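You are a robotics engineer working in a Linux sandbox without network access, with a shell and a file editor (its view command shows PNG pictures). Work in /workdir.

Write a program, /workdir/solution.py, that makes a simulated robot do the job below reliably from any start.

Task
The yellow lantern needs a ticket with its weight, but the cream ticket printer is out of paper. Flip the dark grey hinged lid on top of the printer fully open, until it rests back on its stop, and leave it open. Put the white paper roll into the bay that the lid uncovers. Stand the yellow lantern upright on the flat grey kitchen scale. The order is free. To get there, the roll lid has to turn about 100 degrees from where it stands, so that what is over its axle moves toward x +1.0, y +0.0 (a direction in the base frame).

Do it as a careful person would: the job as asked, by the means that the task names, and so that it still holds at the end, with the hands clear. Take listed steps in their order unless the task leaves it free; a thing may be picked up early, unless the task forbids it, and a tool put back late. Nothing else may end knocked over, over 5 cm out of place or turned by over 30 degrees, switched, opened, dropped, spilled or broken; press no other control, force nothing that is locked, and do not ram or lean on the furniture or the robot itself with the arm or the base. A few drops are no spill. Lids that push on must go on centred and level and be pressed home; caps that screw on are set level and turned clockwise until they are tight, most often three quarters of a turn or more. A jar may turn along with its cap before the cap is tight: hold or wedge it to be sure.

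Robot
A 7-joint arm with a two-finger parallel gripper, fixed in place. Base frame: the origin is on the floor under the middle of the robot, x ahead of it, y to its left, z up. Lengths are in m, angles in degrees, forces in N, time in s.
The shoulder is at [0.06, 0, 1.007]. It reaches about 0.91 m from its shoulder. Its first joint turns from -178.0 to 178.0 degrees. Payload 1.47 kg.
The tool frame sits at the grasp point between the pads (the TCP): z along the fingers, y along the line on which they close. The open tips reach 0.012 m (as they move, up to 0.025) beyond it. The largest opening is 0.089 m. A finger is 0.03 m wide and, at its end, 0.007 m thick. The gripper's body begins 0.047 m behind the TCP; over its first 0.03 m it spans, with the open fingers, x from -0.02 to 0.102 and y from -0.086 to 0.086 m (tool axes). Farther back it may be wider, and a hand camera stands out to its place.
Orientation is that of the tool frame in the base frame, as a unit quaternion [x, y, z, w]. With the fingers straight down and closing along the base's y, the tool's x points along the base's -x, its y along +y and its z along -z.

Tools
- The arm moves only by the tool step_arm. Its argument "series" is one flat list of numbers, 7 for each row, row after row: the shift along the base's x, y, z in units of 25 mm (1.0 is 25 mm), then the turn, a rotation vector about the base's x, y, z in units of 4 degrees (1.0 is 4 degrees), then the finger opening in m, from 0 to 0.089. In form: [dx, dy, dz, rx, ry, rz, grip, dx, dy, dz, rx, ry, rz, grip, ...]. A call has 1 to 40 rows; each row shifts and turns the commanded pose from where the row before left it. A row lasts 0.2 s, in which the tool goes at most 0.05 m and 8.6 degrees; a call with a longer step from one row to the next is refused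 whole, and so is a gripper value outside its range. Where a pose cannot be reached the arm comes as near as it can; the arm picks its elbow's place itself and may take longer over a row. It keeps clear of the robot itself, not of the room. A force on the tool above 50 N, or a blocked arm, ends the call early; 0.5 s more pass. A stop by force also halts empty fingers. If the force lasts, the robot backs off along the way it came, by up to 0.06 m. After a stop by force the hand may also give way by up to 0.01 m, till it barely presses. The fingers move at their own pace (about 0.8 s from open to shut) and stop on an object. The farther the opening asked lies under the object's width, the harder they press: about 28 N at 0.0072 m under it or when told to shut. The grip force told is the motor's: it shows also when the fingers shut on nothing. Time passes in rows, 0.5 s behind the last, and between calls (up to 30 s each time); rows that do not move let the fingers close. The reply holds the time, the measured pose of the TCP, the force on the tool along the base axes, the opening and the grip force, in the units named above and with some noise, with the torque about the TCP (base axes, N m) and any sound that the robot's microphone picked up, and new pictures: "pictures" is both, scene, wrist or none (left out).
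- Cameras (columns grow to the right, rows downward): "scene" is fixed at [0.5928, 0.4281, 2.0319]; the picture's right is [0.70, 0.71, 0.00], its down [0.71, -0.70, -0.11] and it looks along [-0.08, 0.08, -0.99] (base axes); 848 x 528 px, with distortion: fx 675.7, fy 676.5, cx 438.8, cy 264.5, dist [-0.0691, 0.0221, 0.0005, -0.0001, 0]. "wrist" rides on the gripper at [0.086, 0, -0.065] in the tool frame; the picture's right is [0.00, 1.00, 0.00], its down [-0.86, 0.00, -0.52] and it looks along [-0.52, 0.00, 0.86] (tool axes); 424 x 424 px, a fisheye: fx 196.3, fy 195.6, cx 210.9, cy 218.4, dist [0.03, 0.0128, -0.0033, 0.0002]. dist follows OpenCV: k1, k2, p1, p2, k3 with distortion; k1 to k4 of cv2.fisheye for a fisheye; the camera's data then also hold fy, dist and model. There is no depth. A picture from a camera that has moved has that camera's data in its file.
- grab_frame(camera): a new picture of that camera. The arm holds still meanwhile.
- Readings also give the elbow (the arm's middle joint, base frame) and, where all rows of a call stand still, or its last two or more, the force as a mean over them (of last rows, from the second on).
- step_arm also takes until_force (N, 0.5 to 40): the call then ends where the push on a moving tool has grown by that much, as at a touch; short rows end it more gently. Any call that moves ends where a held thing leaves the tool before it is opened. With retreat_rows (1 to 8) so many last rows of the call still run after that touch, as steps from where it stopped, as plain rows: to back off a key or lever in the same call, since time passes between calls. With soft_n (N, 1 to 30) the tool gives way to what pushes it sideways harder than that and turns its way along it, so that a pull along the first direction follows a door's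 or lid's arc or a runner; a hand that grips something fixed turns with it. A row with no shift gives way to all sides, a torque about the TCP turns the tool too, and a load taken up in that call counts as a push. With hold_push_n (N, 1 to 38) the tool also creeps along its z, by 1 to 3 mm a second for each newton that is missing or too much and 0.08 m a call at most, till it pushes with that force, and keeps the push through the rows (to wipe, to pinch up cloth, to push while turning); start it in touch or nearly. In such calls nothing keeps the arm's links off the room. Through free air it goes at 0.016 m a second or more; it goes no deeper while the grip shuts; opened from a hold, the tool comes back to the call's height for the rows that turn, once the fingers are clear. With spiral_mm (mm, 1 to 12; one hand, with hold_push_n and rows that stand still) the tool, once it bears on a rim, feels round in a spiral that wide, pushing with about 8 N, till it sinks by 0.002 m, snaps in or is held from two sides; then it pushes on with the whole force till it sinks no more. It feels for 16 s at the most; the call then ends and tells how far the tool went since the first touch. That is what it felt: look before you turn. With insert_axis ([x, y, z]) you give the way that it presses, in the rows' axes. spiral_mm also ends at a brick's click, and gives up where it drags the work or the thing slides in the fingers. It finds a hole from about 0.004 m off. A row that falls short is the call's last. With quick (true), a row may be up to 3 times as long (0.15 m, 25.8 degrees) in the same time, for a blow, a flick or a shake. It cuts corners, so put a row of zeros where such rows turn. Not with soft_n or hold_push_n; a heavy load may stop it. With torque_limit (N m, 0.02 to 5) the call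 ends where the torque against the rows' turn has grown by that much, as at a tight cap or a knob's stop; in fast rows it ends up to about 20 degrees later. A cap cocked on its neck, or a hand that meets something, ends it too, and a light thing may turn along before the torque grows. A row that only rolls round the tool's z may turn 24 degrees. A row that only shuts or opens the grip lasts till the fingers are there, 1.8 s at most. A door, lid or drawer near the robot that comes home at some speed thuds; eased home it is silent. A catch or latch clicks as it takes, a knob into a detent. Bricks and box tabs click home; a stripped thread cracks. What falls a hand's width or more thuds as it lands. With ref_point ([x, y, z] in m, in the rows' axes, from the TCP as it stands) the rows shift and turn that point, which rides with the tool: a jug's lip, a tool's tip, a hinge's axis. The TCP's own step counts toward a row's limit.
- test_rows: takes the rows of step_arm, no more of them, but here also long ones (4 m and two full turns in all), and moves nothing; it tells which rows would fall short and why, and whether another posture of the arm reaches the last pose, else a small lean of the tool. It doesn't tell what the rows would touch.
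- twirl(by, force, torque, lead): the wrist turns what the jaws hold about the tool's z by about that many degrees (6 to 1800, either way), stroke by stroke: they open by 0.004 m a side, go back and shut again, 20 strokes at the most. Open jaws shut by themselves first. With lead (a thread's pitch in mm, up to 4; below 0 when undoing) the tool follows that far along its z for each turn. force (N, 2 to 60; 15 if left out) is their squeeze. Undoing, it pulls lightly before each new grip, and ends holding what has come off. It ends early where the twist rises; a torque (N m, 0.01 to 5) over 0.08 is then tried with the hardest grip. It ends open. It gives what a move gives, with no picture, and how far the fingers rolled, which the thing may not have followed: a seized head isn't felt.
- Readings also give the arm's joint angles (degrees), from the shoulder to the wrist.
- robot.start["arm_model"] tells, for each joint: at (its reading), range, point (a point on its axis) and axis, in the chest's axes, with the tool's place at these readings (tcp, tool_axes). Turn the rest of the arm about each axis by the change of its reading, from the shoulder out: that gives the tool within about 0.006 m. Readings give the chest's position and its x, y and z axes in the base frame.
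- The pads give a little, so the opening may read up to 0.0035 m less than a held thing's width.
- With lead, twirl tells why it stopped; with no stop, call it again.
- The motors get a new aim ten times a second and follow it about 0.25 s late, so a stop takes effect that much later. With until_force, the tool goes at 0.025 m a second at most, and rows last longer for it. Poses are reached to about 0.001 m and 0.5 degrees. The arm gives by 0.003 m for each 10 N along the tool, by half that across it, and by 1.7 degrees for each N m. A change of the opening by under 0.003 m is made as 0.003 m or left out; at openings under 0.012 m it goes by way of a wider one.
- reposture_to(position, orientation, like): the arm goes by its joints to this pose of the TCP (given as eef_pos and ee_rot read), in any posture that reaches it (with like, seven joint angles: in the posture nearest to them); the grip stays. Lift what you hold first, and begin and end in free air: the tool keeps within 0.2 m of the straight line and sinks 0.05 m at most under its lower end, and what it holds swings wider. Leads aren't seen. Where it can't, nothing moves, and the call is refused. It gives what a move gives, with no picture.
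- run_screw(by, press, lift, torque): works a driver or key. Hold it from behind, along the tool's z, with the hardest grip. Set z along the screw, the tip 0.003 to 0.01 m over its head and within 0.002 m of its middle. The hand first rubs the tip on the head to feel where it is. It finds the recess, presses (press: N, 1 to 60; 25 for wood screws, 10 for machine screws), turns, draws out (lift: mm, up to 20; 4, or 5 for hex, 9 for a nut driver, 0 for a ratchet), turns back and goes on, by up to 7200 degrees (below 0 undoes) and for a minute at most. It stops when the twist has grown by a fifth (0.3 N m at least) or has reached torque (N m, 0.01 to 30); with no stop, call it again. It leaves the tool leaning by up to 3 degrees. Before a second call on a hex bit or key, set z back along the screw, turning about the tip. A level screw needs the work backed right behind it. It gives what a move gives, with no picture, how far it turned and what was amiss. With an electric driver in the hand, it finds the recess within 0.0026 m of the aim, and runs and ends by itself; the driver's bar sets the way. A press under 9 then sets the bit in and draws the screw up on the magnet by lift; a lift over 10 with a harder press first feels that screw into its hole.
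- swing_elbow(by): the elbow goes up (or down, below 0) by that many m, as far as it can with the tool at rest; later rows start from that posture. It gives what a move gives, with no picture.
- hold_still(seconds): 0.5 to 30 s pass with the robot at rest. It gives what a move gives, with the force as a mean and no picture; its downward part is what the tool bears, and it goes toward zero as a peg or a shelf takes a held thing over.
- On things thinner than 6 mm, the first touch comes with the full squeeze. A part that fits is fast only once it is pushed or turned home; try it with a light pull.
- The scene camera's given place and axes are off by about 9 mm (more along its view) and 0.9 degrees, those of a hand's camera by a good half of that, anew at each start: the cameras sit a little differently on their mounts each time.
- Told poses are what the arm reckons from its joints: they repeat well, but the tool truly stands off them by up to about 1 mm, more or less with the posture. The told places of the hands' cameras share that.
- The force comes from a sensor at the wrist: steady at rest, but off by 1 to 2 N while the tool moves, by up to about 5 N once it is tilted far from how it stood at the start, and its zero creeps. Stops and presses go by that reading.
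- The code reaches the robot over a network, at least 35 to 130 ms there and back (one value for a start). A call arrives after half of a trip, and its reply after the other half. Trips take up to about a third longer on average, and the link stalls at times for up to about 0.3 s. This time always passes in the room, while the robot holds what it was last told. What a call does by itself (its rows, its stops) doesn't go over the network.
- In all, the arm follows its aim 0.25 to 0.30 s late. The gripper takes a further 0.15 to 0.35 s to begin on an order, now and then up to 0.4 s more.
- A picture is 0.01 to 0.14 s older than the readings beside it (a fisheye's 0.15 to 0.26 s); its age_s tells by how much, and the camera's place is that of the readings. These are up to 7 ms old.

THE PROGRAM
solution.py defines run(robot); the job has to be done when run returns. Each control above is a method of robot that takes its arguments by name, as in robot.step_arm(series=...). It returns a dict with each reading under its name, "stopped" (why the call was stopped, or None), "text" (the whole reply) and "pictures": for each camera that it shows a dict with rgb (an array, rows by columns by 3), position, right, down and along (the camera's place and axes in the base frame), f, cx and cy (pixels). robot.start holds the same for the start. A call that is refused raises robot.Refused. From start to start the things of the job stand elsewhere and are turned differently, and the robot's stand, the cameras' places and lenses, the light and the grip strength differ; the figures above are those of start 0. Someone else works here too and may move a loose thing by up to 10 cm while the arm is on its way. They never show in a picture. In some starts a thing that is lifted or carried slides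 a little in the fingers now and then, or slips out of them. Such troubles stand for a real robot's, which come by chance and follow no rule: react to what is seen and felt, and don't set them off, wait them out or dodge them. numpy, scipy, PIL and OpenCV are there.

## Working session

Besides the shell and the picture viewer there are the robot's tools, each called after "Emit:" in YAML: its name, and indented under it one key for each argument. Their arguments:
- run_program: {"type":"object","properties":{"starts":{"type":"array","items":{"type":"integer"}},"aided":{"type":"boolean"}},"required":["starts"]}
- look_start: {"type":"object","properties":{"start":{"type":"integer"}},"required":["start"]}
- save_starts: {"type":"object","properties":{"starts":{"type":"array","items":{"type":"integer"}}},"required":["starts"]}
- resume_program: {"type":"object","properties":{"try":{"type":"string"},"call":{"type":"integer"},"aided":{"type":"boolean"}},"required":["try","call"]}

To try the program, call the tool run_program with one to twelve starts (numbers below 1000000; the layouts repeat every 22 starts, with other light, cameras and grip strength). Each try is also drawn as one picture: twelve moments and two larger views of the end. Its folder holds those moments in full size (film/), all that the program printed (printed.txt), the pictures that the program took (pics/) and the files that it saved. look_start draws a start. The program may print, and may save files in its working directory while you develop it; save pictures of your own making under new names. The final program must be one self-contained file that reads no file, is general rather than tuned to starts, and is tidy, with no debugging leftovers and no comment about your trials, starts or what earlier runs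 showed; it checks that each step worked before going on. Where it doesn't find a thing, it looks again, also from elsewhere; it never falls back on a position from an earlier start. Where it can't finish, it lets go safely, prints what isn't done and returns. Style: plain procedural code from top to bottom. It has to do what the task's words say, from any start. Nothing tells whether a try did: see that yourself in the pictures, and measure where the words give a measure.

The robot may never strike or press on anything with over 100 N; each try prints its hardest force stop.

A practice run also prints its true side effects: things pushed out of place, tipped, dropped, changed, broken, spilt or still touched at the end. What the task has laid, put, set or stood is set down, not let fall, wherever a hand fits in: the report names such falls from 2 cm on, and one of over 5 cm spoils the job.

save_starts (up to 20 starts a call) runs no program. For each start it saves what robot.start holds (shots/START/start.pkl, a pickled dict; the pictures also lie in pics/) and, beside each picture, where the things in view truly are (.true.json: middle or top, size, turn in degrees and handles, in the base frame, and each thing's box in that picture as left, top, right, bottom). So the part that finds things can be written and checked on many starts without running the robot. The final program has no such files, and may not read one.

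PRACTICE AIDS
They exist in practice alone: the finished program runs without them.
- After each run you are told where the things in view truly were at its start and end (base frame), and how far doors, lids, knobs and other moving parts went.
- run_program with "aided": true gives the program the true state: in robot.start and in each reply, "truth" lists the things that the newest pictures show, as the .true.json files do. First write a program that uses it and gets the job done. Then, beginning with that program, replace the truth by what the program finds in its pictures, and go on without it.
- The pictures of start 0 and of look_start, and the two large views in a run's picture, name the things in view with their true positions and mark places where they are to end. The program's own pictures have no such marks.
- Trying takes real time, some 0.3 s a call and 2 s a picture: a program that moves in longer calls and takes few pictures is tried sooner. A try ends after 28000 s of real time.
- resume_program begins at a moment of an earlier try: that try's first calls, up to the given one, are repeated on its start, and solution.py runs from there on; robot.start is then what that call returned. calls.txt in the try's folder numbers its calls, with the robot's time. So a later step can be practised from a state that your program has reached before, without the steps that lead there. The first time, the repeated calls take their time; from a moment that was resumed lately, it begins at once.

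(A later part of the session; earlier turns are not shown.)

```bash
cd /workdir && cat dev/p3_job.py
```

```text
# ---------------------------------------------------------------- looking round

def find_room(job):
    """Finds the printer roughly, and with it the counter and what stands round it."""
    reply = job["robot"].start
    for _ in range(3):
        for camera in ("scene", "wrist"):
            job["room"] = find_printer(make_view(reply["pictures"][camera]), [0.45, 0.0], 0.7, range(0, 360, 4))
            if job["room"] is not None:
                job["printer"] = job["room"]
                return True
        inward = turn("z", bearing(job, job["pose"])) @ [-0.03, 0.0, 0.05]
        follow(job, [job["pose"] + np.r_[inward, 0.0, 0.0]], until_force=8.0)
        reply = job["robot"].step_arm(series=[0.0] * 6 + [job["grip"]], pictures="both")
    return False


def lookout(job, index):
    *place, tilt = LOOKOUTS[index]
    point = to_base(job["room"], place)
    return pose_at(point, bearing(job, point), tilt)


def leave_shelves(job):
    """Brings the hand over the free part of the counter, feeling its way as long as it is beside the shelves."""
    def pose_over(x, y, z):
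        point = to_base(job["room"], [x, y, z])
        return pose_at(point, job["pose"][3] + bearing(job, point) - bearing(job, job["pose"]), job["pose"][4])

    for _ in range(4):
        x, y, z = to_local(job["room"], job["pose"][:3])
        if y < -0.25:
            follow(job, [pose_over(x - 0.035, y, z), pose_over(min(x - 0.035, -0.47), -0.23, z)], until_force=8.0)
    follow(job, [pose_over(-0.48, -0.05, 0.35)])


def take_plain_posture(job, goal):
    """Goes to a pose in free air with the elbow upright and the wrist untwisted."""
    robot, orientation = job["robot"], Rotation.from_matrix(tool_axes(*goal[3:])).as_quat()
    try:
        take_readings(job, robot.reposture_to(position=goal[:3].tolist(), orientation=orientation.tolist(),
                                              like=[goal[3], -15, 0, 100, 0, 70, 0]))
        aim_where_it_is(job)
    except robot.Refused:
        note("STOP reposture refused")  # DEBUG
        travel(job, goal, goal[2])


def get_ready(job):
    """Leaves the shelves, turns the camera to the far side of the hand and calibrates it."""
    robot = job["robot"]
    pictures = [robot.start["pictures"]["wrist"]]
    leave_shelves(job)
    pictures.append(robot.grab_frame(camera="wrist")["pictures"]["wrist"])
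    take_plain_posture(job, lookout(job, 0))
    reply = robot.step_arm(series=[0.0] * 6 + [job["grip"]], pictures="wrist")
    take_readings(job, reply)
    LOG.append(dict(name="cal", tag="cal", pictures=pictures + [reply["pictures"]["wrist"]], job={k: job[k] for k in ("position", "axes", "width")}))  # DEBUG
    job["offset"] = camera_offset(job, pictures + [reply["pictures"]["wrist"]])


def go_to_main_lookout(job):
    """Takes the open hand to the first lookout and brings the elbow back if it has strayed to one side."""
    job["grip"] = WIDE_OPEN
    travel(job, lookout(job, 0), COUNTER_Z + 0.2)
    if abs(job["joints"][2]) > 10.0:
        take_plain_posture(job, lookout(job, 0))


def survey(job, sight):
    """Looks from one lookout after the other until sight(view) finds something."""
    go_to_main_lookout(job)
    for index in range(len(LOOKOUTS)):
        if index > 0:
            travel(job, lookout(job, index), COUNTER_Z + 0.2)
        found = sight(look(job))
        if found is not None:
            return found
    return None


def update_printer(job, view):
    """Finds the printer anew, or at least its controls where they were. Gives its frame, or None."""
    printer = find_printer(view, to_base(job["printer"], DECK_MIDDLE), 0.12, job["printer"][3] + np.arange(-30, 31, 3))
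    if printer is not None:
        job["printer"] = printer
    elif not still_there(view, [box(*sides) for sides in CONTROLS], job["printer"], DARKER):
        return None
    return job["printer"]


def update_scale(job, view):
    scale = find_scale(job, view)
    if scale is not None:
        job["scale"] = scale
    return scale


def roll_anywhere(job, view):
    return find_roll(job, view, to_base(job["room"], [-0.35, 0.08, 0.0]), 0.38)


def face_printer(job):
    """Looks at the printer from its front and finds it anew. Gives the view, or None."""
    if abs(job["joints"][2]) > 28.0:
        go_to_main_lookout(job)
    job["grip"] = WIDE_OPEN
    for x, y, z, heading, tilt in ((-0.21, 0.0, 0.2, 5.0, 45.0), (-0.25, 0.02, 0.23, 10.0, 42.0), (-0.3, 0.0, 0.28, 20.0, 35.0)):
        travel(job, pose_at(to_base(job["printer"], [x, y, z]), job["printer"][3] + heading, tilt), COUNTER_Z + 0.2)
        view = look(job)
        if update_printer(job, view) is not None:
            return view
    return None


# ---------------------------------------------------------------- picking and placing

def pick_up(job, thing, sight, grasps, width, others):
    """Goes down to the thing in stages, finding it anew at each, and grips it. Gives it as last seen, or None."""
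    stage = 0
    for _ in range(14):
        if stage == 0:
            follow(job, [at_height(job["pose"], max(job["pose"][2], thing[2] + 0.17))])
            grasp = best_grasp(job, grasps(thing), others)
            if grasp is None or not travel(job, raised(grasp, STAGES[0]), COUNTER_Z + 0.18):
                return None
        else:
            grasp = min(grasps(thing), key=lambda new: abs(wrap(new[0][3] - grasp[3])) + abs(new[0][4] - grasp[4]))[0]
            if not follow(job, [at_height(grasp, job["pose"][2]), raised(grasp, STAGES[stage])], until_force=5.0):
                return None
        seen = sight(look(job), thing)
        last = stage == len(STAGES) - 1
        if seen is None and not last:
            return None
        moved = 0.0 if seen is None else np.linalg.norm(seen[:2] - thing[:2])
        note("stage", stage, moved)  # DEBUG
        if moved > (0.005 if last else 0.015):
            thing, stage = seen, 0
        elif not last:
            thing, stage = seen, stage + 1
        else:
            set_grip(job, width - 0.012)
            return thing if holds(job, width) else None
    return None


def let_go(job, opening, back=0.0):
    """Opens the fingers and takes the hand off, first back along them and then up."""
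    set_grip(job, opening)
    away = backed(job["pose"], back)
    follow(job, [away, at_height(away, max(away[2], COUNTER_Z + 0.16))], until_force=8.0)


def give_up_hold(job):
    """Sets down what the hand may still hold and takes the hand off."""
    if holds(job, ROLL_WIDTH) or holds(job, LANTERN_WIDTH):
        touch_down(job, COUNTER_Z + 0.025)
    in_bay = job["printer"] is not None and ground_under(job, job["pose"]) == COUNTER_Z + BAY[2]
    let_go(job, min(WIDE_OPEN, job["width"] + (0.007 if in_bay else 0.02)))


def may_try(job, step):
    """Uses up one of the tries that are left for a step. False if there is none."""
    job["tries"][step] -= 1
    return job["tries"][step] >= 0


# ---------------------------------------------------------------- the lantern

def lean_toward(lantern, heading):
    up = lantern_axes(lantern)[:, 2] @ turn("z", heading)
    return np.degrees(np.arctan2(up[0], up[2]))


def lantern_grasps(lantern):
    """Grasps across the eaves from which the lantern can be stood upright."""
    axes, grasps = lantern_axes(lantern), []
    for normal in (axes[:, 0], axes[:, 1], -axes[:, 0], -axes[:, 1]):
        heading = np.degrees(np.arctan2(normal[0], -normal[1]))
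        for standing_tilt in (43.0, 54.0, 65.0):
            tilt = standing_tilt - lean_toward(lantern, heading)
            if abs(normal[2]) < 0.35 and -32.0 < tilt < 66.0:
                pose = pose_at(lantern[:3] + EAVES_Z * axes[:, 2], heading, tilt, EAVES_SPOT)
                grasps.append((pose, ((standing_tilt - 43.0) / 15.0) ** 2 + (normal[2] / 0.1) ** 2))
    return grasps


def study_lantern(job, middle):
    """Finds how the lantern leans or lies, from three sides."""
    blobs = []
    for side in (-75.0, 180.0, 75.0):
        point = middle + turn("z", bearing(job, middle) + side) @ [0.09, 0.0, 0.0] - turn("z", bearing(job, middle)) @ [0.04, 0.0, 0.0]
        travel(job, pose_at(np.r_[point[:2], COUNTER_Z + 0.21], bearing(job, point), 38.0), COUNTER_Z + 0.21)
        near = [blob for blob in yellow_blobs(job, look(job)) if np.linalg.norm(blob["middle"] - middle) < 0.08]
        blobs += sorted(near, key=lambda blob: np.linalg.norm(blob["middle"] - middle))[:1]
    if len(blobs) < 2:
        return None
    middle = np.mean([blob["middle"] for blob in blobs], axis=0)
    fits = [fit_lantern(blobs, lantern_near(middle, yaw, lean), np.array([0.05, 0.05, 0.02, 40.0, 25.0, 8.0]))
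            for yaw in range(0, 360, 30) for lean in (10.0, 85.0)]
    lantern, miss = min(fits, key=lambda fit: fit[1])
    note("studied", miss * 1000, lantern)  # DEBUG
    return lantern if miss < 0.005 else None


def locate_lantern(job, view):
    if job["scale"] is None or not still_there(view, [scale_corners()], job["scale"], GREYER):
        update_scale(job, view)
    job["roll"] = roll_anywhere(job, view)
    lantern = find_lantern(job, view)
    if lantern is not None:
        grounds = {ground_under(job, corner) for corner in lantern_corners(lantern)[:8]} - {None}
        if len(grounds) == 1:
            return lantern
    for blob in yellow_blobs(job, view):
        lantern = study_lantern(job, blob["middle"])
        if lantern is not None:
            return lantern
    return None


def is_on_pan(job, lantern):
    x, y, z = to_local(job["scale"], lantern[:3]) - PAN
    return is_upright(lantern) and max(abs(x), abs(y)) < 0.025 and abs(z) < 0.008


def put_on_scale(job, tilt, others):
    """Carries the held lantern to the scale and sets it down with the tool at this tilt."""
    doubted = None
    for _ in range(4):
        pan = to_base(job["scale"], PAN)
        before = pose_at(pan - turn("z", bearing(job, pan)) @ [0.17, 0.0, 0.0], bearing(job, pan), tilt)
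        if not carry(job, low_path(job, before, EAVES_Z + 0.005, (0.04, 0.068), others), LANTERN_WIDTH):
            return False
        if update_scale(job, look(job)) is None:
            continue
        pan = to_base(job["scale"], PAN)
        goal = pose_at(pan + [0.0, 0.0, EAVES_Z], bearing(job, pan), tilt, EAVES_SPOT)
        if not carry(job, [at_height(goal, max(job["pose"][2], goal[2] + 0.022)), raised(goal, 0.022)], LANTERN_WIDTH):
            return False
        confirmed = doubted is not None and np.linalg.norm(pan - doubted) < 0.008
        if confirmed or still_there(look(job), [scale_corners()], job["scale"], GREYER):
            if not touch_down(job, goal[2] - 0.008) or not holds(job, LANTERN_WIDTH):
                return False
            note("set down", job["position"][2] - goal[2])  # DEBUG
            let_go(job, WIDE_OPEN, back=0.1)
            return True
        doubted = pan
    return False


def stand_lantern(job):
    """Works until the lantern is seen to stand upright on the scale's pan. False if it does not."""
    while True:
        lantern = job["lantern"] = survey(job, lambda view: locate_lantern(job, view))
        if lantern is None or (job["scale"] is None and survey(job, lambda view: update_scale(job, view)) is None):
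            return False
        if is_on_pan(job, lantern):
            return True
        if not may_try(job, "lantern"):
            return False
        others = [] if job["roll"] is None else [(job["roll"][:3] + [0.0, 0.0, 0.025], 0.045)]
        lantern = pick_up(job, lantern, lambda view, last: find_lantern(job, view, last), lantern_grasps, LANTERN_WIDTH, others)
        if lantern is None or not put_on_scale(job, job["pose"][4] + lean_toward(lantern, job["pose"][3]), others):
            give_up_hold(job)


# ---------------------------------------------------------------- the lid

def raise_lid(job, angle):
    """Pinches the lid's tab from both sides and swings the lid half open."""
    printer, corner = job["printer"], (-0.015, 0.0, 0.022)      # the fingers' lowest corner
    angle = 0.0 if angle < 8.0 else angle
    pinch = pose_at(to_base(printer, on_lid([-0.132, 0.0, DECK_Z + 0.003], angle)), printer[3], 35.0, corner)
    job["grip"] = TAB_WIDTH + 0.015
    if not follow(job, [raised(pinch, 0.042)]):
        return
    if angle == 0.0 and not still_there(look(job), lid_parts(0.0), printer, DARKER) and not job["tab doubted"]:
        job["tab doubted"] = True
        return
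    if not follow(job, [raised(pinch, 0.009 if angle == 0.0 else 0.0)], until_force=4.0):
        return
    if angle == 0.0:
        if not touch_down(job, pinch[2] - 0.012) or job["position"][2] > pinch[2] + 0.003:
            return
        note("deck", job["position"][2] - pinch[2])  # DEBUG
        follow(job, [raised(job["pose"], 0.003)])
    set_grip(job, TAB_WIDTH - 0.009)
    if holds(job, TAB_WIDTH):
        pivot = np.array([-0.127, 0.0, 0.095])
        spot = (to_base(printer, on_lid(pivot, angle)) - job["pose"][:3]) @ job["aim"]
        follow(job, [pose_at(to_base(printer, on_lid(pivot + [0.0015 * (step - angle) / 50.0, 0.0, 0.0], step)), printer[3], 35.0, spot)
                     for step in np.linspace(angle, 56.0, 15)[1:]])
    set_grip(job, TAB_WIDTH + 0.013)
    follow(job, [backed(job["pose"], 0.03)])


def push_lid(job, force):
    """Pushes the half-open lid back with the shut fingers. True if it was felt to come against its stop."""
    printer, tip = job["printer"], (0.015, 0.0, 0.025)

    def under_lid(angle):
        return pose_at(to_base(printer, on_lid([-0.105, 0.0, 0.087], angle)), printer[3] + 10.0, 62.0, tip)

    set_grip(job, 0.0)
    before = pose_at(to_base(printer, [-0.155, 0.0, 0.145]), printer[3] + 10.0, 62.0, tip)
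    stopped = False
    if follow(job, [before] + [under_lid(angle) for angle in range(32, 93, 4)], step=0.015):
        stopped = not follow(job, [under_lid(angle) for angle in range(93, 109)], until_force=force)
    x, _, z = to_local(printer, job["position"] + job["axes"] @ tip) - HINGE
    note("pushed", stopped, np.degrees(np.arctan2(z, -x)), job["force"])  # DEBUG
    follow(job, [backed(job["pose"], 0.06)])
    return stopped and np.degrees(np.arctan2(z, -x)) > LID_STOP - 5.0


def open_lid(job):
    """Works until the lid is seen to lie back on its stop. False if it does not."""
    force = 3.0
    while True:
        view = face_printer(job)
        if view is None:
            return False
        angle = lid_angle(view, job["printer"])
        if angle is not None and angle > LID_STOP - (5.0 if job["stop felt"] else 1.5):
            return True
        if not may_try(job, "lid"):
            return False
        if angle is not None and angle < 38.0:
            raise_lid(job, angle)
        else:
            job["stop felt"] = push_lid(job, force)
            force = min(force + 0.7, 5.0)


# ---------------------------------------------------------------- the roll

def roll_grasps(job, roll):
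    """Grasps near the top of a standing roll; across a lying one or, failing that, by its ends."""
    if roll[4]:
        return [(pose_at(roll[:3] + [0.0, 0.0, 0.036], roll[3] + side, tilt), cost)
                for side, tilt, cost in ((0.0, 55.0, 0.0), (180.0, 55.0, 0.0), (90.0, 35.0, 1.5), (-90.0, 35.0, 1.5))]
    headings = bearing(job, roll) + np.arange(-90.0, 91.0, 10.0)
    return [(pose_at(roll[:3] + [0.0, 0.0, ROLL_GRASP_Z], heading, 35.0), 0.0) for heading in headings]


def has_slid(job, view):
    """Whether the upright roll hangs lower in the fingers than where it was gripped."""
    gripped = job["position"] - [0.0, 0.0, ROLL_GRASP_Z]
    foot, quality = fit_rim(view, gripped)
    note("hold", gripped[2] - foot[2], quality)  # DEBUG
    return quality < 0.55 or foot[2] < gripped[2] - 0.012


def way_to_bay(job):
    return [pose_at(to_base(job["printer"], [x, y, 0.18]), job["printer"][3] + heading, 35.0) for x, y, heading in WAY_TO_BAY]


def cross_deck(job, direction):
    """Lifts the held roll over the deck and follows its way to the bay (1) or back to the printer's front (-1)."""
    way = way_to_bay(job)[::direction]
    forward = direction * turn("z", job["printer"][3])[:, 0]
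    ahead = [pose for pose in way[:-1] if (pose - job["pose"])[:3] @ forward > 0.02]
    return carry(job, [at_height(job["pose"], way[0][2])] + ahead + way[-1:], ROLL_WIDTH)


def bring_to_printer(job, others):
    """Lifts the gripped roll and carries it to the printer's front. False if it does not stay firmly held."""
    wary = job["tries"]["roll"] > 2
    if not carry(job, [raised(job["pose"], 0.04)], ROLL_WIDTH) or (wary and has_slid(job, look(job))):
        return False
    if not carry(job, low_path(job, way_to_bay(job)[0], ROLL_GRASP_Z, ROLL_LOAD, others), ROLL_WIDTH):
        return False
    view = look(job)
    update_printer(job, view)
    return not (wary and has_slid(job, view))


def lower_into_bay(job):
    """Sets the held roll down on the middle of the bay's floor and lets go. False if it did not get there."""
    goal = at_height(way_to_bay(job)[-1], COUNTER_Z + BAY[2] + ROLL_GRASP_Z)
    near = at_height(goal, min(job["pose"][2], goal[2] + 0.025))
    if not carry(job, [near], ROLL_WIDTH, until_force=4.0) or not touch_down(job, goal[2] - 0.01) or not holds(job, ROLL_WIDTH):
        return False
    note("set down", job["position"][2] - goal[2])  # DEBUG
    let_go(job, ROLL_WIDTH + 0.007)
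    return True


def put_in_bay(job):
    """Takes the held roll over the deck and sets it down in the bay. False if that failed."""
    doubted = None
    for _ in range(3):
        if cross_deck(job, 1):
            confirmed = doubted is not None and np.linalg.norm(job["pose"][:3] - doubted) < 0.006
            doubted = job["pose"][:3]
            if (confirmed or still_there(look(job), lid_parts(LID_STOP), job["printer"], DARKER)) and lower_into_bay(job):
                return True
        if not holds(job, ROLL_WIDTH) or not cross_deck(job, -1):
            return False
        update_printer(job, look(job))
    return False


def stand_roll_up(job, others):
    """Takes the roll that was gripped lying to the free middle of the counter and tips it toward its end."""
    place = to_base(job["room"], FREE_PLACE)
    path = low_path(job, pose_at(place, bearing(job, place) + 40.0, job["pose"][4]), ROLL_GRASP_Z, ROLL_LOAD, others)
    carry(job, path + [np.r_[path[-1][:4], -28.0]], ROLL_WIDTH)


def fetch_roll(job, roll, others):
    """Picks the roll up and sets it down in the bay, or only stands it up if it lies. True if it is in the bay."""
    roll = pick_up(job, roll, lambda view, last: find_roll(job, view, last, 0.12, last),
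                   lambda roll: roll_grasps(job, roll), ROLL_WIDTH, others)
    if roll is None:
        return False
    if roll[4]:
        stand_roll_up(job, others)
        return False
    return (roll[2] > COUNTER_Z + 0.05 or bring_to_printer(job, others)) and put_in_bay(job)


def retake_roll(job, roll, others):
    """Grips the roll that has fallen into the bay and sets it down properly, or takes it out if it lies."""
    x, y, _ = to_local(job["printer"], roll[:3])
    above = pose_at(to_base(job["printer"], [x, BAY[1] + np.clip(y - BAY[1], -0.004, 0.004), 0.18]), job["printer"][3], 35.0)
    job["grip"] = ROLL_WIDTH + 0.015
    if not travel(job, above, above[2]) or not follow(job, [at_height(above, COUNTER_Z + 0.08)], until_force=4.0):
        return False
    for opening in (ROLL_WIDTH + 0.006, ROLL_WIDTH - 0.012):
        touch_down(job, COUNTER_Z + BAY[2] + ROLL_GRASP_Z - (0.005 if roll[4] else 0.0))
        set_grip(job, opening)
    if not holds(job, ROLL_WIDTH) or not carry(job, [raised(job["pose"], 0.008)], ROLL_WIDTH):
        return False
    if not roll[4]:
        return lower_into_bay(job)
    if cross_deck(job, -1):
        stand_roll_up(job, others)
    return False


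def locate_roll(job):
    """Finds the roll. One that shows in the bay, but not upright, is taken to lie in its middle."""
    view = face_printer(job)
    if view is not None:
        roll = find_roll(job, view, to_base(job["printer"], DECK_MIDDLE), 0.15)
        if roll is not None:
            return roll
        if bright_share(view, job["printer"], BAY_FLOOR) > 0.15:
            return np.r_[to_base(job["printer"], BAY), 0.0, 90.0]
    return survey(job, lambda view: roll_anywhere(job, view))


def load_roll(job):
    """Works until the roll has been set down in the bay and is seen there. False if it is not."""
    while True:
        roll = locate_roll(job)
        in_bay = roll is not None and ground_under(job, roll) == COUNTER_Z + BAY[2]
        if in_bay and job["roll set down"]:
            return True
        if roll is None or not may_try(job, "bay" if in_bay else "roll"):
            return False
        others = [] if job["lantern"] is None else [(lantern_middle(job["lantern"]), 0.08)]
        job["roll set down"] = retake_roll(job, roll, others) if in_bay else fetch_roll(job, roll, others)
        if not job["roll set down"]:
            give_up_hold(job)


# ---------------------------------------------------------------- the job

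def run(robot):
    job = {"robot": robot, "grip": WIDE_OPEN, "printer": None, "scale": None, "lantern": None, "roll": None,
           "stop felt": False, "tab doubted": False, "roll set down": False,
           "tries": {"lantern": 8, "lid": 9, "roll": 14, "bay": 3},
           "shoulder": np.array(robot.start["chest position"]) + robot.start["arm_model"]["point"][1]}
    take_readings(job, robot.start)
    aim_where_it_is(job)
    lantern_done = lid_done = roll_done = False
    try:
        if find_room(job):
            get_ready(job)
            if survey(job, lambda view: update_printer(job, view)) is not None:
                job["room"] = job["printer"]
            hook(job, "ready")  # DEBUG
            for _ in range(2):      # the second round only looks, unless something has come undone
                lantern_done = stand_lantern(job)
                lid_done = open_lid(job)
                hook(job, "lid")  # DEBUG
                roll_done = lid_done and load_roll(job)
            go_to_main_lookout(job)
    except robot.Refused as refusal:
        print("The robot refused a move:", refusal)
        give_up_hold(job)

    for done, step in ((lantern_done, "the lantern upright on the scale"), (lid_done, "the lid fully open"),
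                       (roll_done, "the roll set down in the bay")):
        print("Done:" if done else "Not done:", step)
```

```bash
cd /workdir; cat dev/stage.py; cat dev/stage_tab.py; cat dev/build.sh; cat dev/p9_debug.py
```

```text
def which(robot):
    for n in STAGED:
        s=pickle.load(open(f'/workdir/shots/{n}/start.pkl','rb'))
        if np.allclose(s['pictures']['scene']['position'],robot.start['pictures']['scene']['position'],atol=1e-5) and np.allclose(s['pictures']['scene']['right'],robot.start['pictures']['scene']['right'],atol=1e-5): return STAGED[n]
PLAN=[]
def hook(job,where):
    if where=='ready': PLAN.append(which(job['robot']));print('staged',PLAN[0])
_bay,_scale=put_in_bay,put_on_scale
def put_in_bay(job):
    width=ROLL_WIDTH
    if PLAN[0] and PLAN[0][0]=='roll':
        _,x,y,z,h,tilt=PLAN[0]
        g=pose_at(to_base(job['printer'],[x,y,z]),job['printer'][3]+h,tilt)
        if not carry(job,[at_height(job['pose'],max(g[2],job['pose'][2])),g],width): return False
        PLAN[0]=None;set_grip(job,0.08);note('set STAGED DROP');return False
    return _bay(job)
def put_on_scale(job,tilt,others):
    if PLAN[0] and PLAN[0][0]=='lantern':
        _,x,y,z,h,t=PLAN[0];PLAN[0]=None
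        p=to_base(job['scale'],[x,y,z]);g=pose_at(p,bearing(job,p)+h,t)
        carry(job,low_path(job,np.r_[g[:4],tilt],EAVES_Z+0.005,(0.04,0.068),others)+[raised(g,0.02)],LANTERN_WIDTH)
        touch_down(job,g[2]);set_grip(job,0.089);note('set STAGED DROP');let_go(job,0.089,0.06);return False
    return _scale(job,tilt,others)

STAGED={3:('roll',-0.222,0.082,0.18,11,35),5:('roll',-0.218,0,0.18,8,35),9:('roll',-0.10,0.002,0.18,2,35),
26:('lantern',-0.02,-0.085,0.09,0,43),33:('lantern',-0.17,-0.2,0.045,0,-28),37:('lantern',-0.115,0.02,0.09,0,43)}
#!/bin/bash
cd /workdir/dev
if [ "$1" = final ]; then cat p0_head.py p1_see.py p2_move.py p3_job.py | grep -v '# DEBUG$' > ../solution.py
else cat p0_head.py p1_see.py p2_move.py p3_job.py p9_debug.py $2 > ../solution.py; fi
python3 -m py_compile ../solution.py && wc -l ../solution.py


import pickle,sys,traceback
LOG=[];np.set_printoptions(precision=4,suppress=True,linewidth=200)
def note(*a):
    print('  ',*[round(float(x),4) if isinstance(x,(float,np.floating)) else x for x in a],file=open('dbg.txt','a'))
def record(job,r):
    f=sys._getframe(2);tag=f.f_code.co_name
    LOG.append(dict(r['pictures']['wrist'],name='wrist',tag=tag,p=job['position'],R=job['axes'],width=job['width'],truth=r.get('truth',[]),job={k:v for k,v in job.items() if k!='robot'}))
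    print(len(LOG)-1,tag,'t',r['t'],to_local(job['room'],job['position']).round(3),round(wrap(job['pose'][3]-job['room'][3])),round(job['pose'][4]),np.round(r['joint angles']).astype(int).tolist(),r['width'],r['grip_force'],
      [(t['name'][:6],t['centre'],t['yaw'],t['tilt']) for t in r.get('truth',[]) if t['name'][:6] in('yellow','ticket')],file=open('dbg.txt','a'))
def hook(job,where): pass
_run=run
def run(robot):
    try: _run(robot)
    finally: pickle.dump(LOG,open('log.pkl','wb'))
```

```bash
cd /workdir && cat dev/p1_see.py
```

```text
# ---------------------------------------------------------------- pictures

def make_view(picture):
    """A picture as channels (light, brown, green) with its camera."""
    rgb = picture["rgb"].astype(np.float32)
    fisheye = picture.get("model") == "fisheye"
    rows, columns = np.indices(rgb.shape[:2])
    usable = np.minimum(np.minimum(rows, rgb.shape[0] - rows), np.minimum(columns, rgb.shape[1] - columns)) > 3
    if fisheye:
        usable &= np.hypot(columns - picture["cx"], rows - picture["cy"]) < 1.1 * picture["f"]
        white = np.median(rgb[-45:-20, 170:250], axis=(0, 1))       # the gripper's body
        rgb *= white.mean() / white
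    red, green, blue = np.moveaxis(rgb, 2, 0)
    total = red + green + blue
    warm, greenish = 3.0 * (red - blue) / (total + 30.0), 2.0 * (2.0 * green - red - blue) / (total + 30.0)
    channels = np.dstack([total / np.percentile(total[usable], 85), warm - 1.17 * greenish, greenish])
    return {"channels": channels.astype(np.float32), "usable": usable.astype(np.uint8), "fisheye": fisheye,
            "position": np.array(picture["position"]), "axes": np.array([picture["right"], picture["down"], picture["along"]]),
            "focus": np.array([picture["f"], picture.get("fy", picture["f"])]),
            "middle": np.array([picture["cx"], picture["cy"]]), "lens": picture.get("dist", np.zeros(5))}


def corrected(view, offset):
    """The view with its camera shifted and turned in its own axes."""
    return dict(view, position=view["position"] + offset[:3] @ view["axes"],
                axes=Rotation.from_rotvec(offset[3:], degrees=True).as_matrix() @ view["axes"])


def project(view, points):
    local = (np.asarray(points, float) - view["position"]) @ view["axes"].T
    across, k = np.maximum(np.linalg.norm(local[..., :2], axis=-1), 1e-9), view["lens"]
    angle = np.arctan2(across, local[..., 2])
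    if view["fisheye"]:
        radius = angle * np.polyval([k[3], k[2], k[1], k[0], 1.0], np.minimum(angle, 1.4) ** 2)
    else:
        slope = np.tan(np.minimum(angle, 1.0))
        radius = slope * np.polyval([k[4], k[1], k[0], 1.0], slope ** 2)
    return view["middle"] + view["focus"] * local[..., :2] * (radius / across)[..., None]


def sight_lines(view, pixels):
    """Unit rays through pixels of the wrist camera."""
    flat, k = (pixels - view["middle"]) / view["focus"], view["lens"]
    angle = radius = np.maximum(np.linalg.norm(flat, axis=1), 1e-9)
    for _ in range(8):
        angle = radius / np.polyval([k[3], k[2], k[1], k[0], 1.0], angle ** 2)
    return np.c_[flat * (np.sin(angle) / radius)[:, None], np.cos(angle)] @ view["axes"]


def sample(image, pixels):
    return cv2.remap(image, pixels.astype(np.float32), None, cv2.INTER_LINEAR)


def facing(direction):
    """Axes (two across, one along) of a look in this direction."""
    along = direction / np.linalg.norm(direction)
    across = np.cross([0.0, 1.0, 0.0] if abs(along[1]) < 0.8 else [1.0, 0.0, 0.0], along)
    across /= np.linalg.norm(across)
    return np.array([across, np.cross(along, across), along])


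def outline(view, corners, spacing):
    """Places along the outline of a convex solid, clockwise in the picture, as weights of its corners."""
    seen = (corners - view["position"]) @ facing(corners.mean(0) - view["position"]).T
    hull = cv2.convexHull((seen[:, :2] / seen[:, 2:]).astype(np.float32), returnPoints=False).ravel()
    pixels, unit = project(view, corners), np.eye(len(corners))
    places, directions = [], []
    for a, b in zip(hull, np.roll(hull, -1)):
        count = int(np.clip(np.linalg.norm(pixels[b] - pixels[a]) / spacing, 1, 60))
        for share in (np.arange(count) + 0.5) / count:
            places.append(unit[a] + share * (unit[b] - unit[a]))
            directions.append(unit[b] - unit[a])
    return np.array(places), np.array(directions)


def mask_out(view, corners, margin=3):
    """Marks the pixels that a convex solid covers as unusable."""
    places, _ = outline(view, corners, 6.0)
    polygon = [np.round(project(view, places @ corners)).astype(np.int32)]
    cv2.fillPoly(view["usable"], polygon, 0)
    cv2.polylines(view["usable"], polygon, True, 0, 2 * margin + 1)


def find_pattern(view, pattern, middle, reach, yaws, step):
    """Best places (score, frame) of a level pattern within reach of middle, on the level of middle."""
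    (x0, x1, y0, y1), level, weights, patches = pattern
    xs, ys = np.meshgrid(np.arange(x0, x1, step / 4), np.arange(y0, y1, step / 4))
    template = np.zeros(xs.shape + (3,), np.float32)
    for (x, y, half_x, half_y, rounding), colour in patches:
        beyond = np.maximum(np.abs(xs - x) - half_x + rounding, 0), np.maximum(np.abs(ys - y) - half_y + rounding, 0)
        template[np.hypot(*beyond) <= rounding] = colour
    template = cv2.GaussianBlur(template, (0, 0), 2.0)[::4, ::4] * np.float32(weights)

    half = reach + np.hypot(max(-x0, x1), max(-y0, y1))
    count = int(half / step)
    grid = step * np.arange(-count, count + 1)
    pixels = project(view, middle + np.dstack([*np.meshgrid(grid, grid), np.full((len(grid),) * 2, level)]))
    top, usable = sample(view["channels"], pixels) * np.float32(weights), sample(view["usable"], pixels) > 0
    if not usable.any():
        return []
    top[~usable] = np.median(top[usable], axis=0)
    found, size = [], 2 * int(reach / step) + 1
    for yaw in yaws:
        spin = turn("z", yaw)[:2, :2]
        corner = count + spin @ (np.array([x0, y0]) / step - size // 2)
        shape = (size + template.shape[1] - 1, size + template.shape[0] - 1)
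        turned = cv2.warpAffine(top, np.c_[spin, corner], shape, flags=cv2.INTER_LINEAR | cv2.WARP_INVERSE_MAP)
        scores = cv2.matchTemplate(turned, template, cv2.TM_CCOEFF_NORMED)
        for row, column in np.argwhere((scores == cv2.dilate(scores, np.ones((9, 9)))) & (scores > 0.4)):
            shift = spin @ (np.array([column, row]) - size // 2) * step
            found.append((scores[row, column], np.r_[middle + np.r_[shift, 0.0], yaw]))
    return sorted(found, key=lambda place: -place[0])


def fit_edges(view, solids, guess, slack, contrast, searches=(6, 3, 2)):
    """Adjusts guess (by about slack) until the outlines of solids(guess) lie on edges of the picture.

    contrast weighs the channels so that their sum rises from a solid to what is around it.
    Gives the result and the share of the visible outline that lies on an edge.
    """
    image = cv2.GaussianBlur(view["channels"] @ np.float32(contrast), (0, 0), 0.7)
    guess, slack = np.array(guess, float), np.array(slack, float)
    change = np.zeros(len(guess))
    for search in searches:
        parts = solids(guess + change * slack)
        places, directions = (block_diag(*rows) for rows in zip(*(outline(view, part, 3.0) for part in parts)))
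        corners = np.vstack(parts)
        pixels = project(view, places @ corners)
        along = project(view, (places + 0.01 * directions) @ corners) - pixels
        outward = along[:, ::-1] * [1.0, -1.0] / np.maximum(np.linalg.norm(along, axis=1), 1e-9)[:, None]
        steps = np.arange(-search - 1.0, search + 1.1, 0.25)
        lines = pixels[:, None] + steps[:, None] * outward[:, None]
        visible = sample(view["usable"], lines)[:, np.abs(steps) <= 2].all(1)
        profiles = sample(image, lines)
        rise = (profiles[:, 8:] - profiles[:, :-8]) * sample(view["usable"], lines)[:, 4:-4]
        best = np.argmax(rise * np.exp(-0.5 * (steps[4:-4] / search) ** 2), axis=1)
        edge = visible & (rise[np.arange(len(best)), best] > 0.04)
        if edge.sum() < 10:
            return guess, 0.0
        near = np.maximum(rise, 0.0) ** 4 * (np.abs(steps[4:-4] - steps[4:-4][best, None]) <= 1.0) + 1e-12
        targets = pixels + (near @ steps[4:-4] / near.sum(1))[:, None] * outward

        def misses(trial):
            moved = project(view, places[edge] @ np.vstack(solids(guess + trial * slack)))
            return np.r_[np.arctan(np.sum((moved - targets[edge]) * outward[edge], axis=1) * 2.5 / search), trial]

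        result = least_squares(misses, change, max_nfev=15)
        change = result.x
    return guess + change * slack, np.sum(np.abs(result.fun[:-len(guess)]) < 0.9) / visible.sum()


def box(x0, x1, y0, y1, z0, z1):
    return np.array(list(itertools.product((x0, x1), (y0, y1), (z0, z1))))


def disc(radius, z, count=24):
    angles = np.linspace(0.0, 2.0 * np.pi, count, endpoint=False)
    return np.c_[radius * np.cos(angles), radius * np.sin(angles), np.full(count, z)]


def finger(side, width):
    """Corners of a finger in the tool's axes."""
    corners = np.vstack([box(-0.012, 0.012, 0.0, 0.007, 0.0125, 0.0125), box(-0.015, 0.015, 0.0, 0.007, 0.009, 0.009),
                         box(-0.015, 0.015, 0.0, 0.009, -0.018, -0.012)])
    return (corners + [0.0, width / 2.0, 0.0]) * [1.0, side, 1.0]


def lying_roll_corners():
    corners = np.vstack([disc(ROLL_WIDTH / 2.0, -ROLL_HEIGHT / 2.0), disc(ROLL_WIDTH / 2.0, ROLL_HEIGHT / 2.0)])
    return corners[:, ::-1] + [0.0, 0.0, ROLL_WIDTH / 2.0]


def scale_corners():
    return np.vstack([disc(0.02, 0.0, 16) + corner for corner in box(-0.09, 0.09, -0.065, 0.065, 0.012, 0.016)])


def lid_parts(angle):
    return [on_lid(box(*sides), angle) for sides in LID]


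def lantern_axes(lantern):
    """A lantern is the middle of its foot, its yaw and its leans about its own y and x."""
    return turn("z", lantern[3]) @ turn("y", lantern[4]) @ turn("x", lantern[5])


def lantern_corners(lantern):
    ring = disc(0.0135, 0.0, 12)[:, [2, 0, 1]] + [0.0, 0.0, 0.1205]
    corners = np.vstack([box(-0.0346, 0.0346, -0.0346, 0.0346, 0.0, 0.005), box(-0.037, 0.037, -0.037, 0.037, 0.076, EAVES_Z),
                         box(-0.0086, 0.0086, -0.0086, 0.0086, 0.105, 0.11), ring])
    return lantern[:3] + corners @ lantern_axes(lantern).T


def lantern_middle(lantern):
    return lantern[:3] + LANTERN_MIDDLE * lantern_axes(lantern)[:, 2]


# ---------------------------------------------------------------- finding things

def camera_offset(job, pictures):
    """How the wrist camera sits on its mount, from the outline of the open fingers in these pictures."""
    view = make_view(dict(pictures[-1], rgb=np.max([picture["rgb"] for picture in pictures], axis=0)))
    edges = np.linspace(FINGER_OUTLINE[:-1], FINGER_OUTLINE[1:], 10, axis=1)
    points = job["position"] + np.vstack([edges, edges[:, ::-1] * [1.0, -1.0, 1.0]]) @ job["axes"].T
    along = np.gradient(project(view, points), axis=1)[:, 1:-1]
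    outward = along[..., ::-1] * [1.0, -1.0] / np.linalg.norm(along, axis=2, keepdims=True)
    slack = np.repeat([0.005, 0.35], 3)

    def mismatch(change, image, reach):
        pixels = project(corrected(view, change * slack), points[:, 1:-1])
        rise = sample(image, pixels + reach * outward) - sample(image, pixels - reach * outward)
        return 0.0005 * change @ change - np.mean(np.tanh(rise / 0.5))

    light = view["channels"][..., 0]
    coarse, fine = cv2.GaussianBlur(np.minimum(light, 0.65), (0, 0), 2.0), cv2.GaussianBlur(light, (0, 0), 0.8)
    grid = [np.r_[shift, 0.0, 0.0, 0.0] for shift in itertools.product(np.arange(-4.0, 4.1, 0.4), repeat=3)]
    change = min(grid, key=lambda change: mismatch(change, coarse, 2.5))
    for image, reach in ((coarse, 2.5), (fine, 1.0), (fine, 1.0)):
        simplex = change + 0.3 * np.eye(7, 6)
        change = minimize(mismatch, change, (image, reach), "Nelder-Mead", options={"initial_simplex": simplex}).x
    note("offset", change * slack, mismatch(change, fine, 1.0))  # DEBUG
    return change * slack


def wrist_view(job, picture):
    """The wrist picture without the gripper."""
    view, half = corrected(make_view(picture), job["offset"]), job["width"] / 2.0
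    link = np.vstack([box(-0.016, 0.016, half - 0.002, half + 0.012, -0.02, -0.02), box(0.0, 0.016, half, half + 0.025, -0.025, -0.025),
                      box(-0.016, 0.016, min(half - 0.01, 0.025), 0.086, -0.047, -0.047)])
    for part in (finger(-1, job["width"]), finger(1, job["width"]), link, link * [1.0, -1.0, 1.0],
                 box(0.0, 0.03, -0.06, 0.06, -0.07, -0.047)):
        mask_out(view, job["position"] + part @ job["axes"].T)
    return view


def fit_frame(view, parts, frame, contrast, searches=(6, 3, 2)):
    """Shifts and turns a frame on its level until its parts match the picture."""
    def solids(flat):
        return [to_base(np.insert(flat, 2, frame[2]), part) for part in parts]

    flat, quality = fit_edges(view, solids, np.delete(frame, 2), (0.01, 0.01, 4.0), contrast, searches)
    return np.insert(flat, 2, frame[2]), quality


def still_there(view, parts, frame, contrast):
    fitted, quality = fit_frame(view, parts, frame, contrast)
    note("still there", fitted - frame, quality)  # DEBUG
    return quality > 0.4 and np.linalg.norm(fitted[:2] - frame[:2]) < 0.008


def find_printer(view, near, reach, yaws):
    """The printer's frame, by the keys and the switch on its deck."""
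    controls = [box(*sides) - DECK_MIDDLE for sides in CONTROLS]
    for score, deck in find_pattern(view, DECK_PATTERN, np.r_[near[:2], COUNTER_Z], reach, yaws, 0.004)[:3]:
        deck, quality = fit_frame(view, controls, deck, DARKER)
        note("printer", score, quality)  # DEBUG
        if score > 0.6 and score + quality > 1.35:
            return np.r_[to_base(deck, -DECK_MIDDLE), wrap(deck[3])]
    return None


def bright_share(view, frame, sides, angle=0.0):
    """How much of the top of a box looks bright; the box turns about the hinge by angle."""
    xs, ys = np.meshgrid(np.linspace(*sides[:2], 14)[1:-1], np.linspace(*sides[2:4], 14)[1:-1])
    points = to_base(frame, on_lid(np.dstack([xs, ys, np.full(xs.shape, sides[5])]), angle))
    return np.mean(sample(view["channels"], project(view, points))[..., 0] > 0.65)


def lid_angle(view, printer):
    """How far the lid is open, or None if it is not clear, as when it is seen edge on."""
    def solids(state):
        return [to_base(printer, part + [0.0, *state[1:]]) for part in lid_parts(state[0])]

    fits = [fit_edges(view, solids, (guess, 0.0, 0.0), (6.0, 0.002, 0.001), DARKER) for guess in range(0, 101, 10)]
    for state, quality in sorted(fits, key=lambda fit: -fit[1]):
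        note("lid", state, quality, [bright_share(view, printer, sides, state[0]) for sides in LID])  # DEBUG
        if quality < 0.5:
            break
        if all(bright_share(view, printer, sides, state[0]) < 0.2 for sides in (LID if state[0] < 45.0 else LID[1:])):
            return state[0]
    return None


def find_scale(job, view):
    """The scale's frame, its x toward the back of the counter."""
    middle, yaws = to_base(job["room"], [-0.35, 0.2, 0.0]), job["room"][3] + np.arange(-90, 90, 6)
    for score, scale in find_pattern(view, SCALE_PATTERN, middle, 0.3, yaws, 0.005)[:3]:
        scale, quality = fit_frame(view, [scale_corners()], scale, GREYER)
        note("scale", score, quality)  # DEBUG
        if score > 0.6 and quality > 0.65:
            return scale
    return None


def ground_under(job, point):
    """Height of what bears a thing at this place, or None beyond the counter."""
    x, y, _ = to_local(job["printer"], point[:3])
    if -0.217 < x < 0.0 and -0.061 < y < 0.175:
        return COUNTER_Z + (BAY[2] if max(abs(x - BAY[0]), abs(y)) < 0.052 else DECK_Z)
    if job["scale"] is not None and np.all(np.abs(to_local(job["scale"], point[:3])[:2]) < SCALE_HALF):
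        return COUNTER_Z + PAN[2]
    x, y, _ = to_local(job["room"], point[:3])
    return COUNTER_Z if -0.62 < x < 0.0 and -0.2 < y < 0.6 else None


def fit_rim(view, foot):
    """Adjusts the middle of a standing roll's foot by the rim of its top."""
    return fit_edges(view, lambda foot: [foot + disc(ROLL_WIDTH / 2.0, ROLL_HEIGHT)], foot, (0.005, 0.005, 0.004), WHITER, (5, 3, 2))


def fit_lying_roll(view, roll):
    return fit_edges(view, lambda frame: [to_base(frame, lying_roll_corners())], roll, (0.01, 0.01, 0.004, 6.0), WHITER)


def find_standing_roll(job, view, near, reach):
    """The middle of the roll's foot, by its core and its rim. On the printer's pale deck a fainter rim will do."""
    best, found = 1.35, None
    for level, allowance in ((0.0, 0.0), (PAN[2], 0.0), (BAY[2], 0.0), (DECK_Z, 0.15)):
        for score, roll in find_pattern(view, ROLL_END_PATTERN, np.r_[near[:2], COUNTER_Z + level], reach, [0.0], 0.002):
            if score > 0.55 and ground_under(job, roll) == roll[2]:
                foot, quality = fit_rim(view, roll[:3])
                if score + quality + allowance > best:
                    note("roll", level, score, quality, foot - roll[:3])  # DEBUG
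                    best, found = score + quality + allowance, (foot if foot[2] > roll[2] + 0.005 else roll[:3])
    return found


def find_roll(job, view, near, reach, last=None):
    """The roll's frame and lean: 0 if it stands, 90 if it lies on the counter."""
    foot = find_standing_roll(job, view, near, reach)
    if foot is not None:
        return np.r_[foot, 0.0, 0.0]
    places = find_pattern(view, ROLL_SIDE_PATTERN, np.r_[near[:2], COUNTER_Z], reach, range(0, 90, 15), 0.004)
    places = [roll for score, roll in places if score > 0.55 and ground_under(job, roll) == COUNTER_Z]
    guesses = [roll + [0.0, 0.0, 0.0, yaw] for roll in places[:6] for yaw in (0.0, 90.0)]
    if last is not None and last[4]:
        guesses.append(last[:4])
    fits = [fit_lying_roll(view, guess) for guess in guesses]
    roll, quality = max(fits, key=lambda fit: fit[1], default=(None, 0.0))
    note("lying roll", quality, roll)  # DEBUG
    return np.r_[roll, 90.0] if quality > 0.78 and roll[2] < COUNTER_Z + 0.025 else None


def yellow_blobs(job, view):
    """Patches of the lantern's colour over the counter: a rough middle, and how far they extend in each direction."""
    _, brown, green = np.moveaxis(cv2.GaussianBlur(view["channels"], (0, 0), 0.7), 2, 0)
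    count, labels, stats, _ = cv2.connectedComponentsWithStats(np.uint8((green > 0.22) & (brown > -0.2)) & view["usable"])
    hidden = cv2.erode(view["usable"], np.ones((5, 5))) == 0
    blobs = []
    for label in np.flatnonzero(stats[1:, cv2.CC_STAT_AREA] > 400) + 1:
        rim = cv2.findContours(np.uint8(labels == label), cv2.RETR_EXTERNAL, cv2.CHAIN_APPROX_NONE)[0][0][:, 0]
        lines = sight_lines(view, rim)
        axes = facing(lines.mean(0))
        middle = view["position"] + axes[2] * (COUNTER_Z + LANTERN_MIDDLE - view["position"][2]) / min(axes[2, 2], -0.01)
        reach = (lines @ axes[:2].T) / (lines @ axes[2])[:, None] @ FAN
        free = reach[hidden[rim[:, 1], rim[:, 0]]].max(0, initial=-np.inf) < reach.max(0) - 0.005
        if ground_under(job, middle) is not None and to_local(job["room"], middle)[0] < -0.14:
            blobs.append({"middle": middle, "camera": view["position"], "axes": axes, "reach": reach.max(0), "free": free})
    return blobs


def fit_lantern(blobs, guess, slack):
    """Fits the lantern's extent in every direction to that of the blobs. Gives the lantern and by how much it misses."""
    def gaps(change):
        corners, parts = lantern_corners(guess + change * slack), []
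        for blob in blobs:
            seen = (corners - blob["camera"]) @ blob["axes"].T
            gap = ((seen[:, :2] / np.maximum(seen[:, 2:], 0.01) @ FAN).max(0) - blob["reach"]) * seen[:, 2].mean()
            parts.append(np.where(blob["free"], gap, np.minimum(gap, 0.0)))
        return np.concatenate(parts)

    change = np.zeros(6)
    for scale in (0.01, 0.002):
        change = least_squares(lambda trial: np.r_[np.arctan(gaps(trial) / scale), 0.5 * trial], change, max_nfev=20).x
    return guess + change * slack, np.sum(np.abs(gaps(change))) / max(1, sum(blob["free"].sum() for blob in blobs))


def lantern_near(middle, yaw, lean, roll=0.0):
    lantern = np.r_[middle, yaw, lean, roll]
    lantern[:3] -= LANTERN_MIDDLE * lantern_axes(lantern)[:, 2]
    return lantern


def find_lantern(job, view, last=None):
    """The lantern, taken to stand upright unless it leaned when last seen."""
    fits = []
    for blob in yellow_blobs(job, view):
        if blob["free"].mean() < 0.5:
            continue
        if last is not None and not is_upright(last):
            guesses = [lantern_near(np.r_[blob["middle"][:2], lantern_middle(last)[2]], *last[3:])]
        else:
            foot = np.r_[blob["middle"][:2], ground_under(job, blob["middle"])]
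            guesses = [np.r_[foot, yaw, 0.0, 0.0] for yaw in range(0, 180, 30)]
        fits += [fit_lantern([blob], guess, np.array([0.05, 0.05, 0.0, 40.0, 0.0, 0.0])) for guess in guesses]
    lantern, miss = min(fits, key=lambda fit: fit[1], default=(None, 1.0))
    note("lantern", miss * 1000, lantern)  # DEBUG
    return lantern if miss < 0.004 else None


def is_upright(lantern):
    return lantern_axes(lantern)[2, 2] > np.cos(np.radians(5.0))
```

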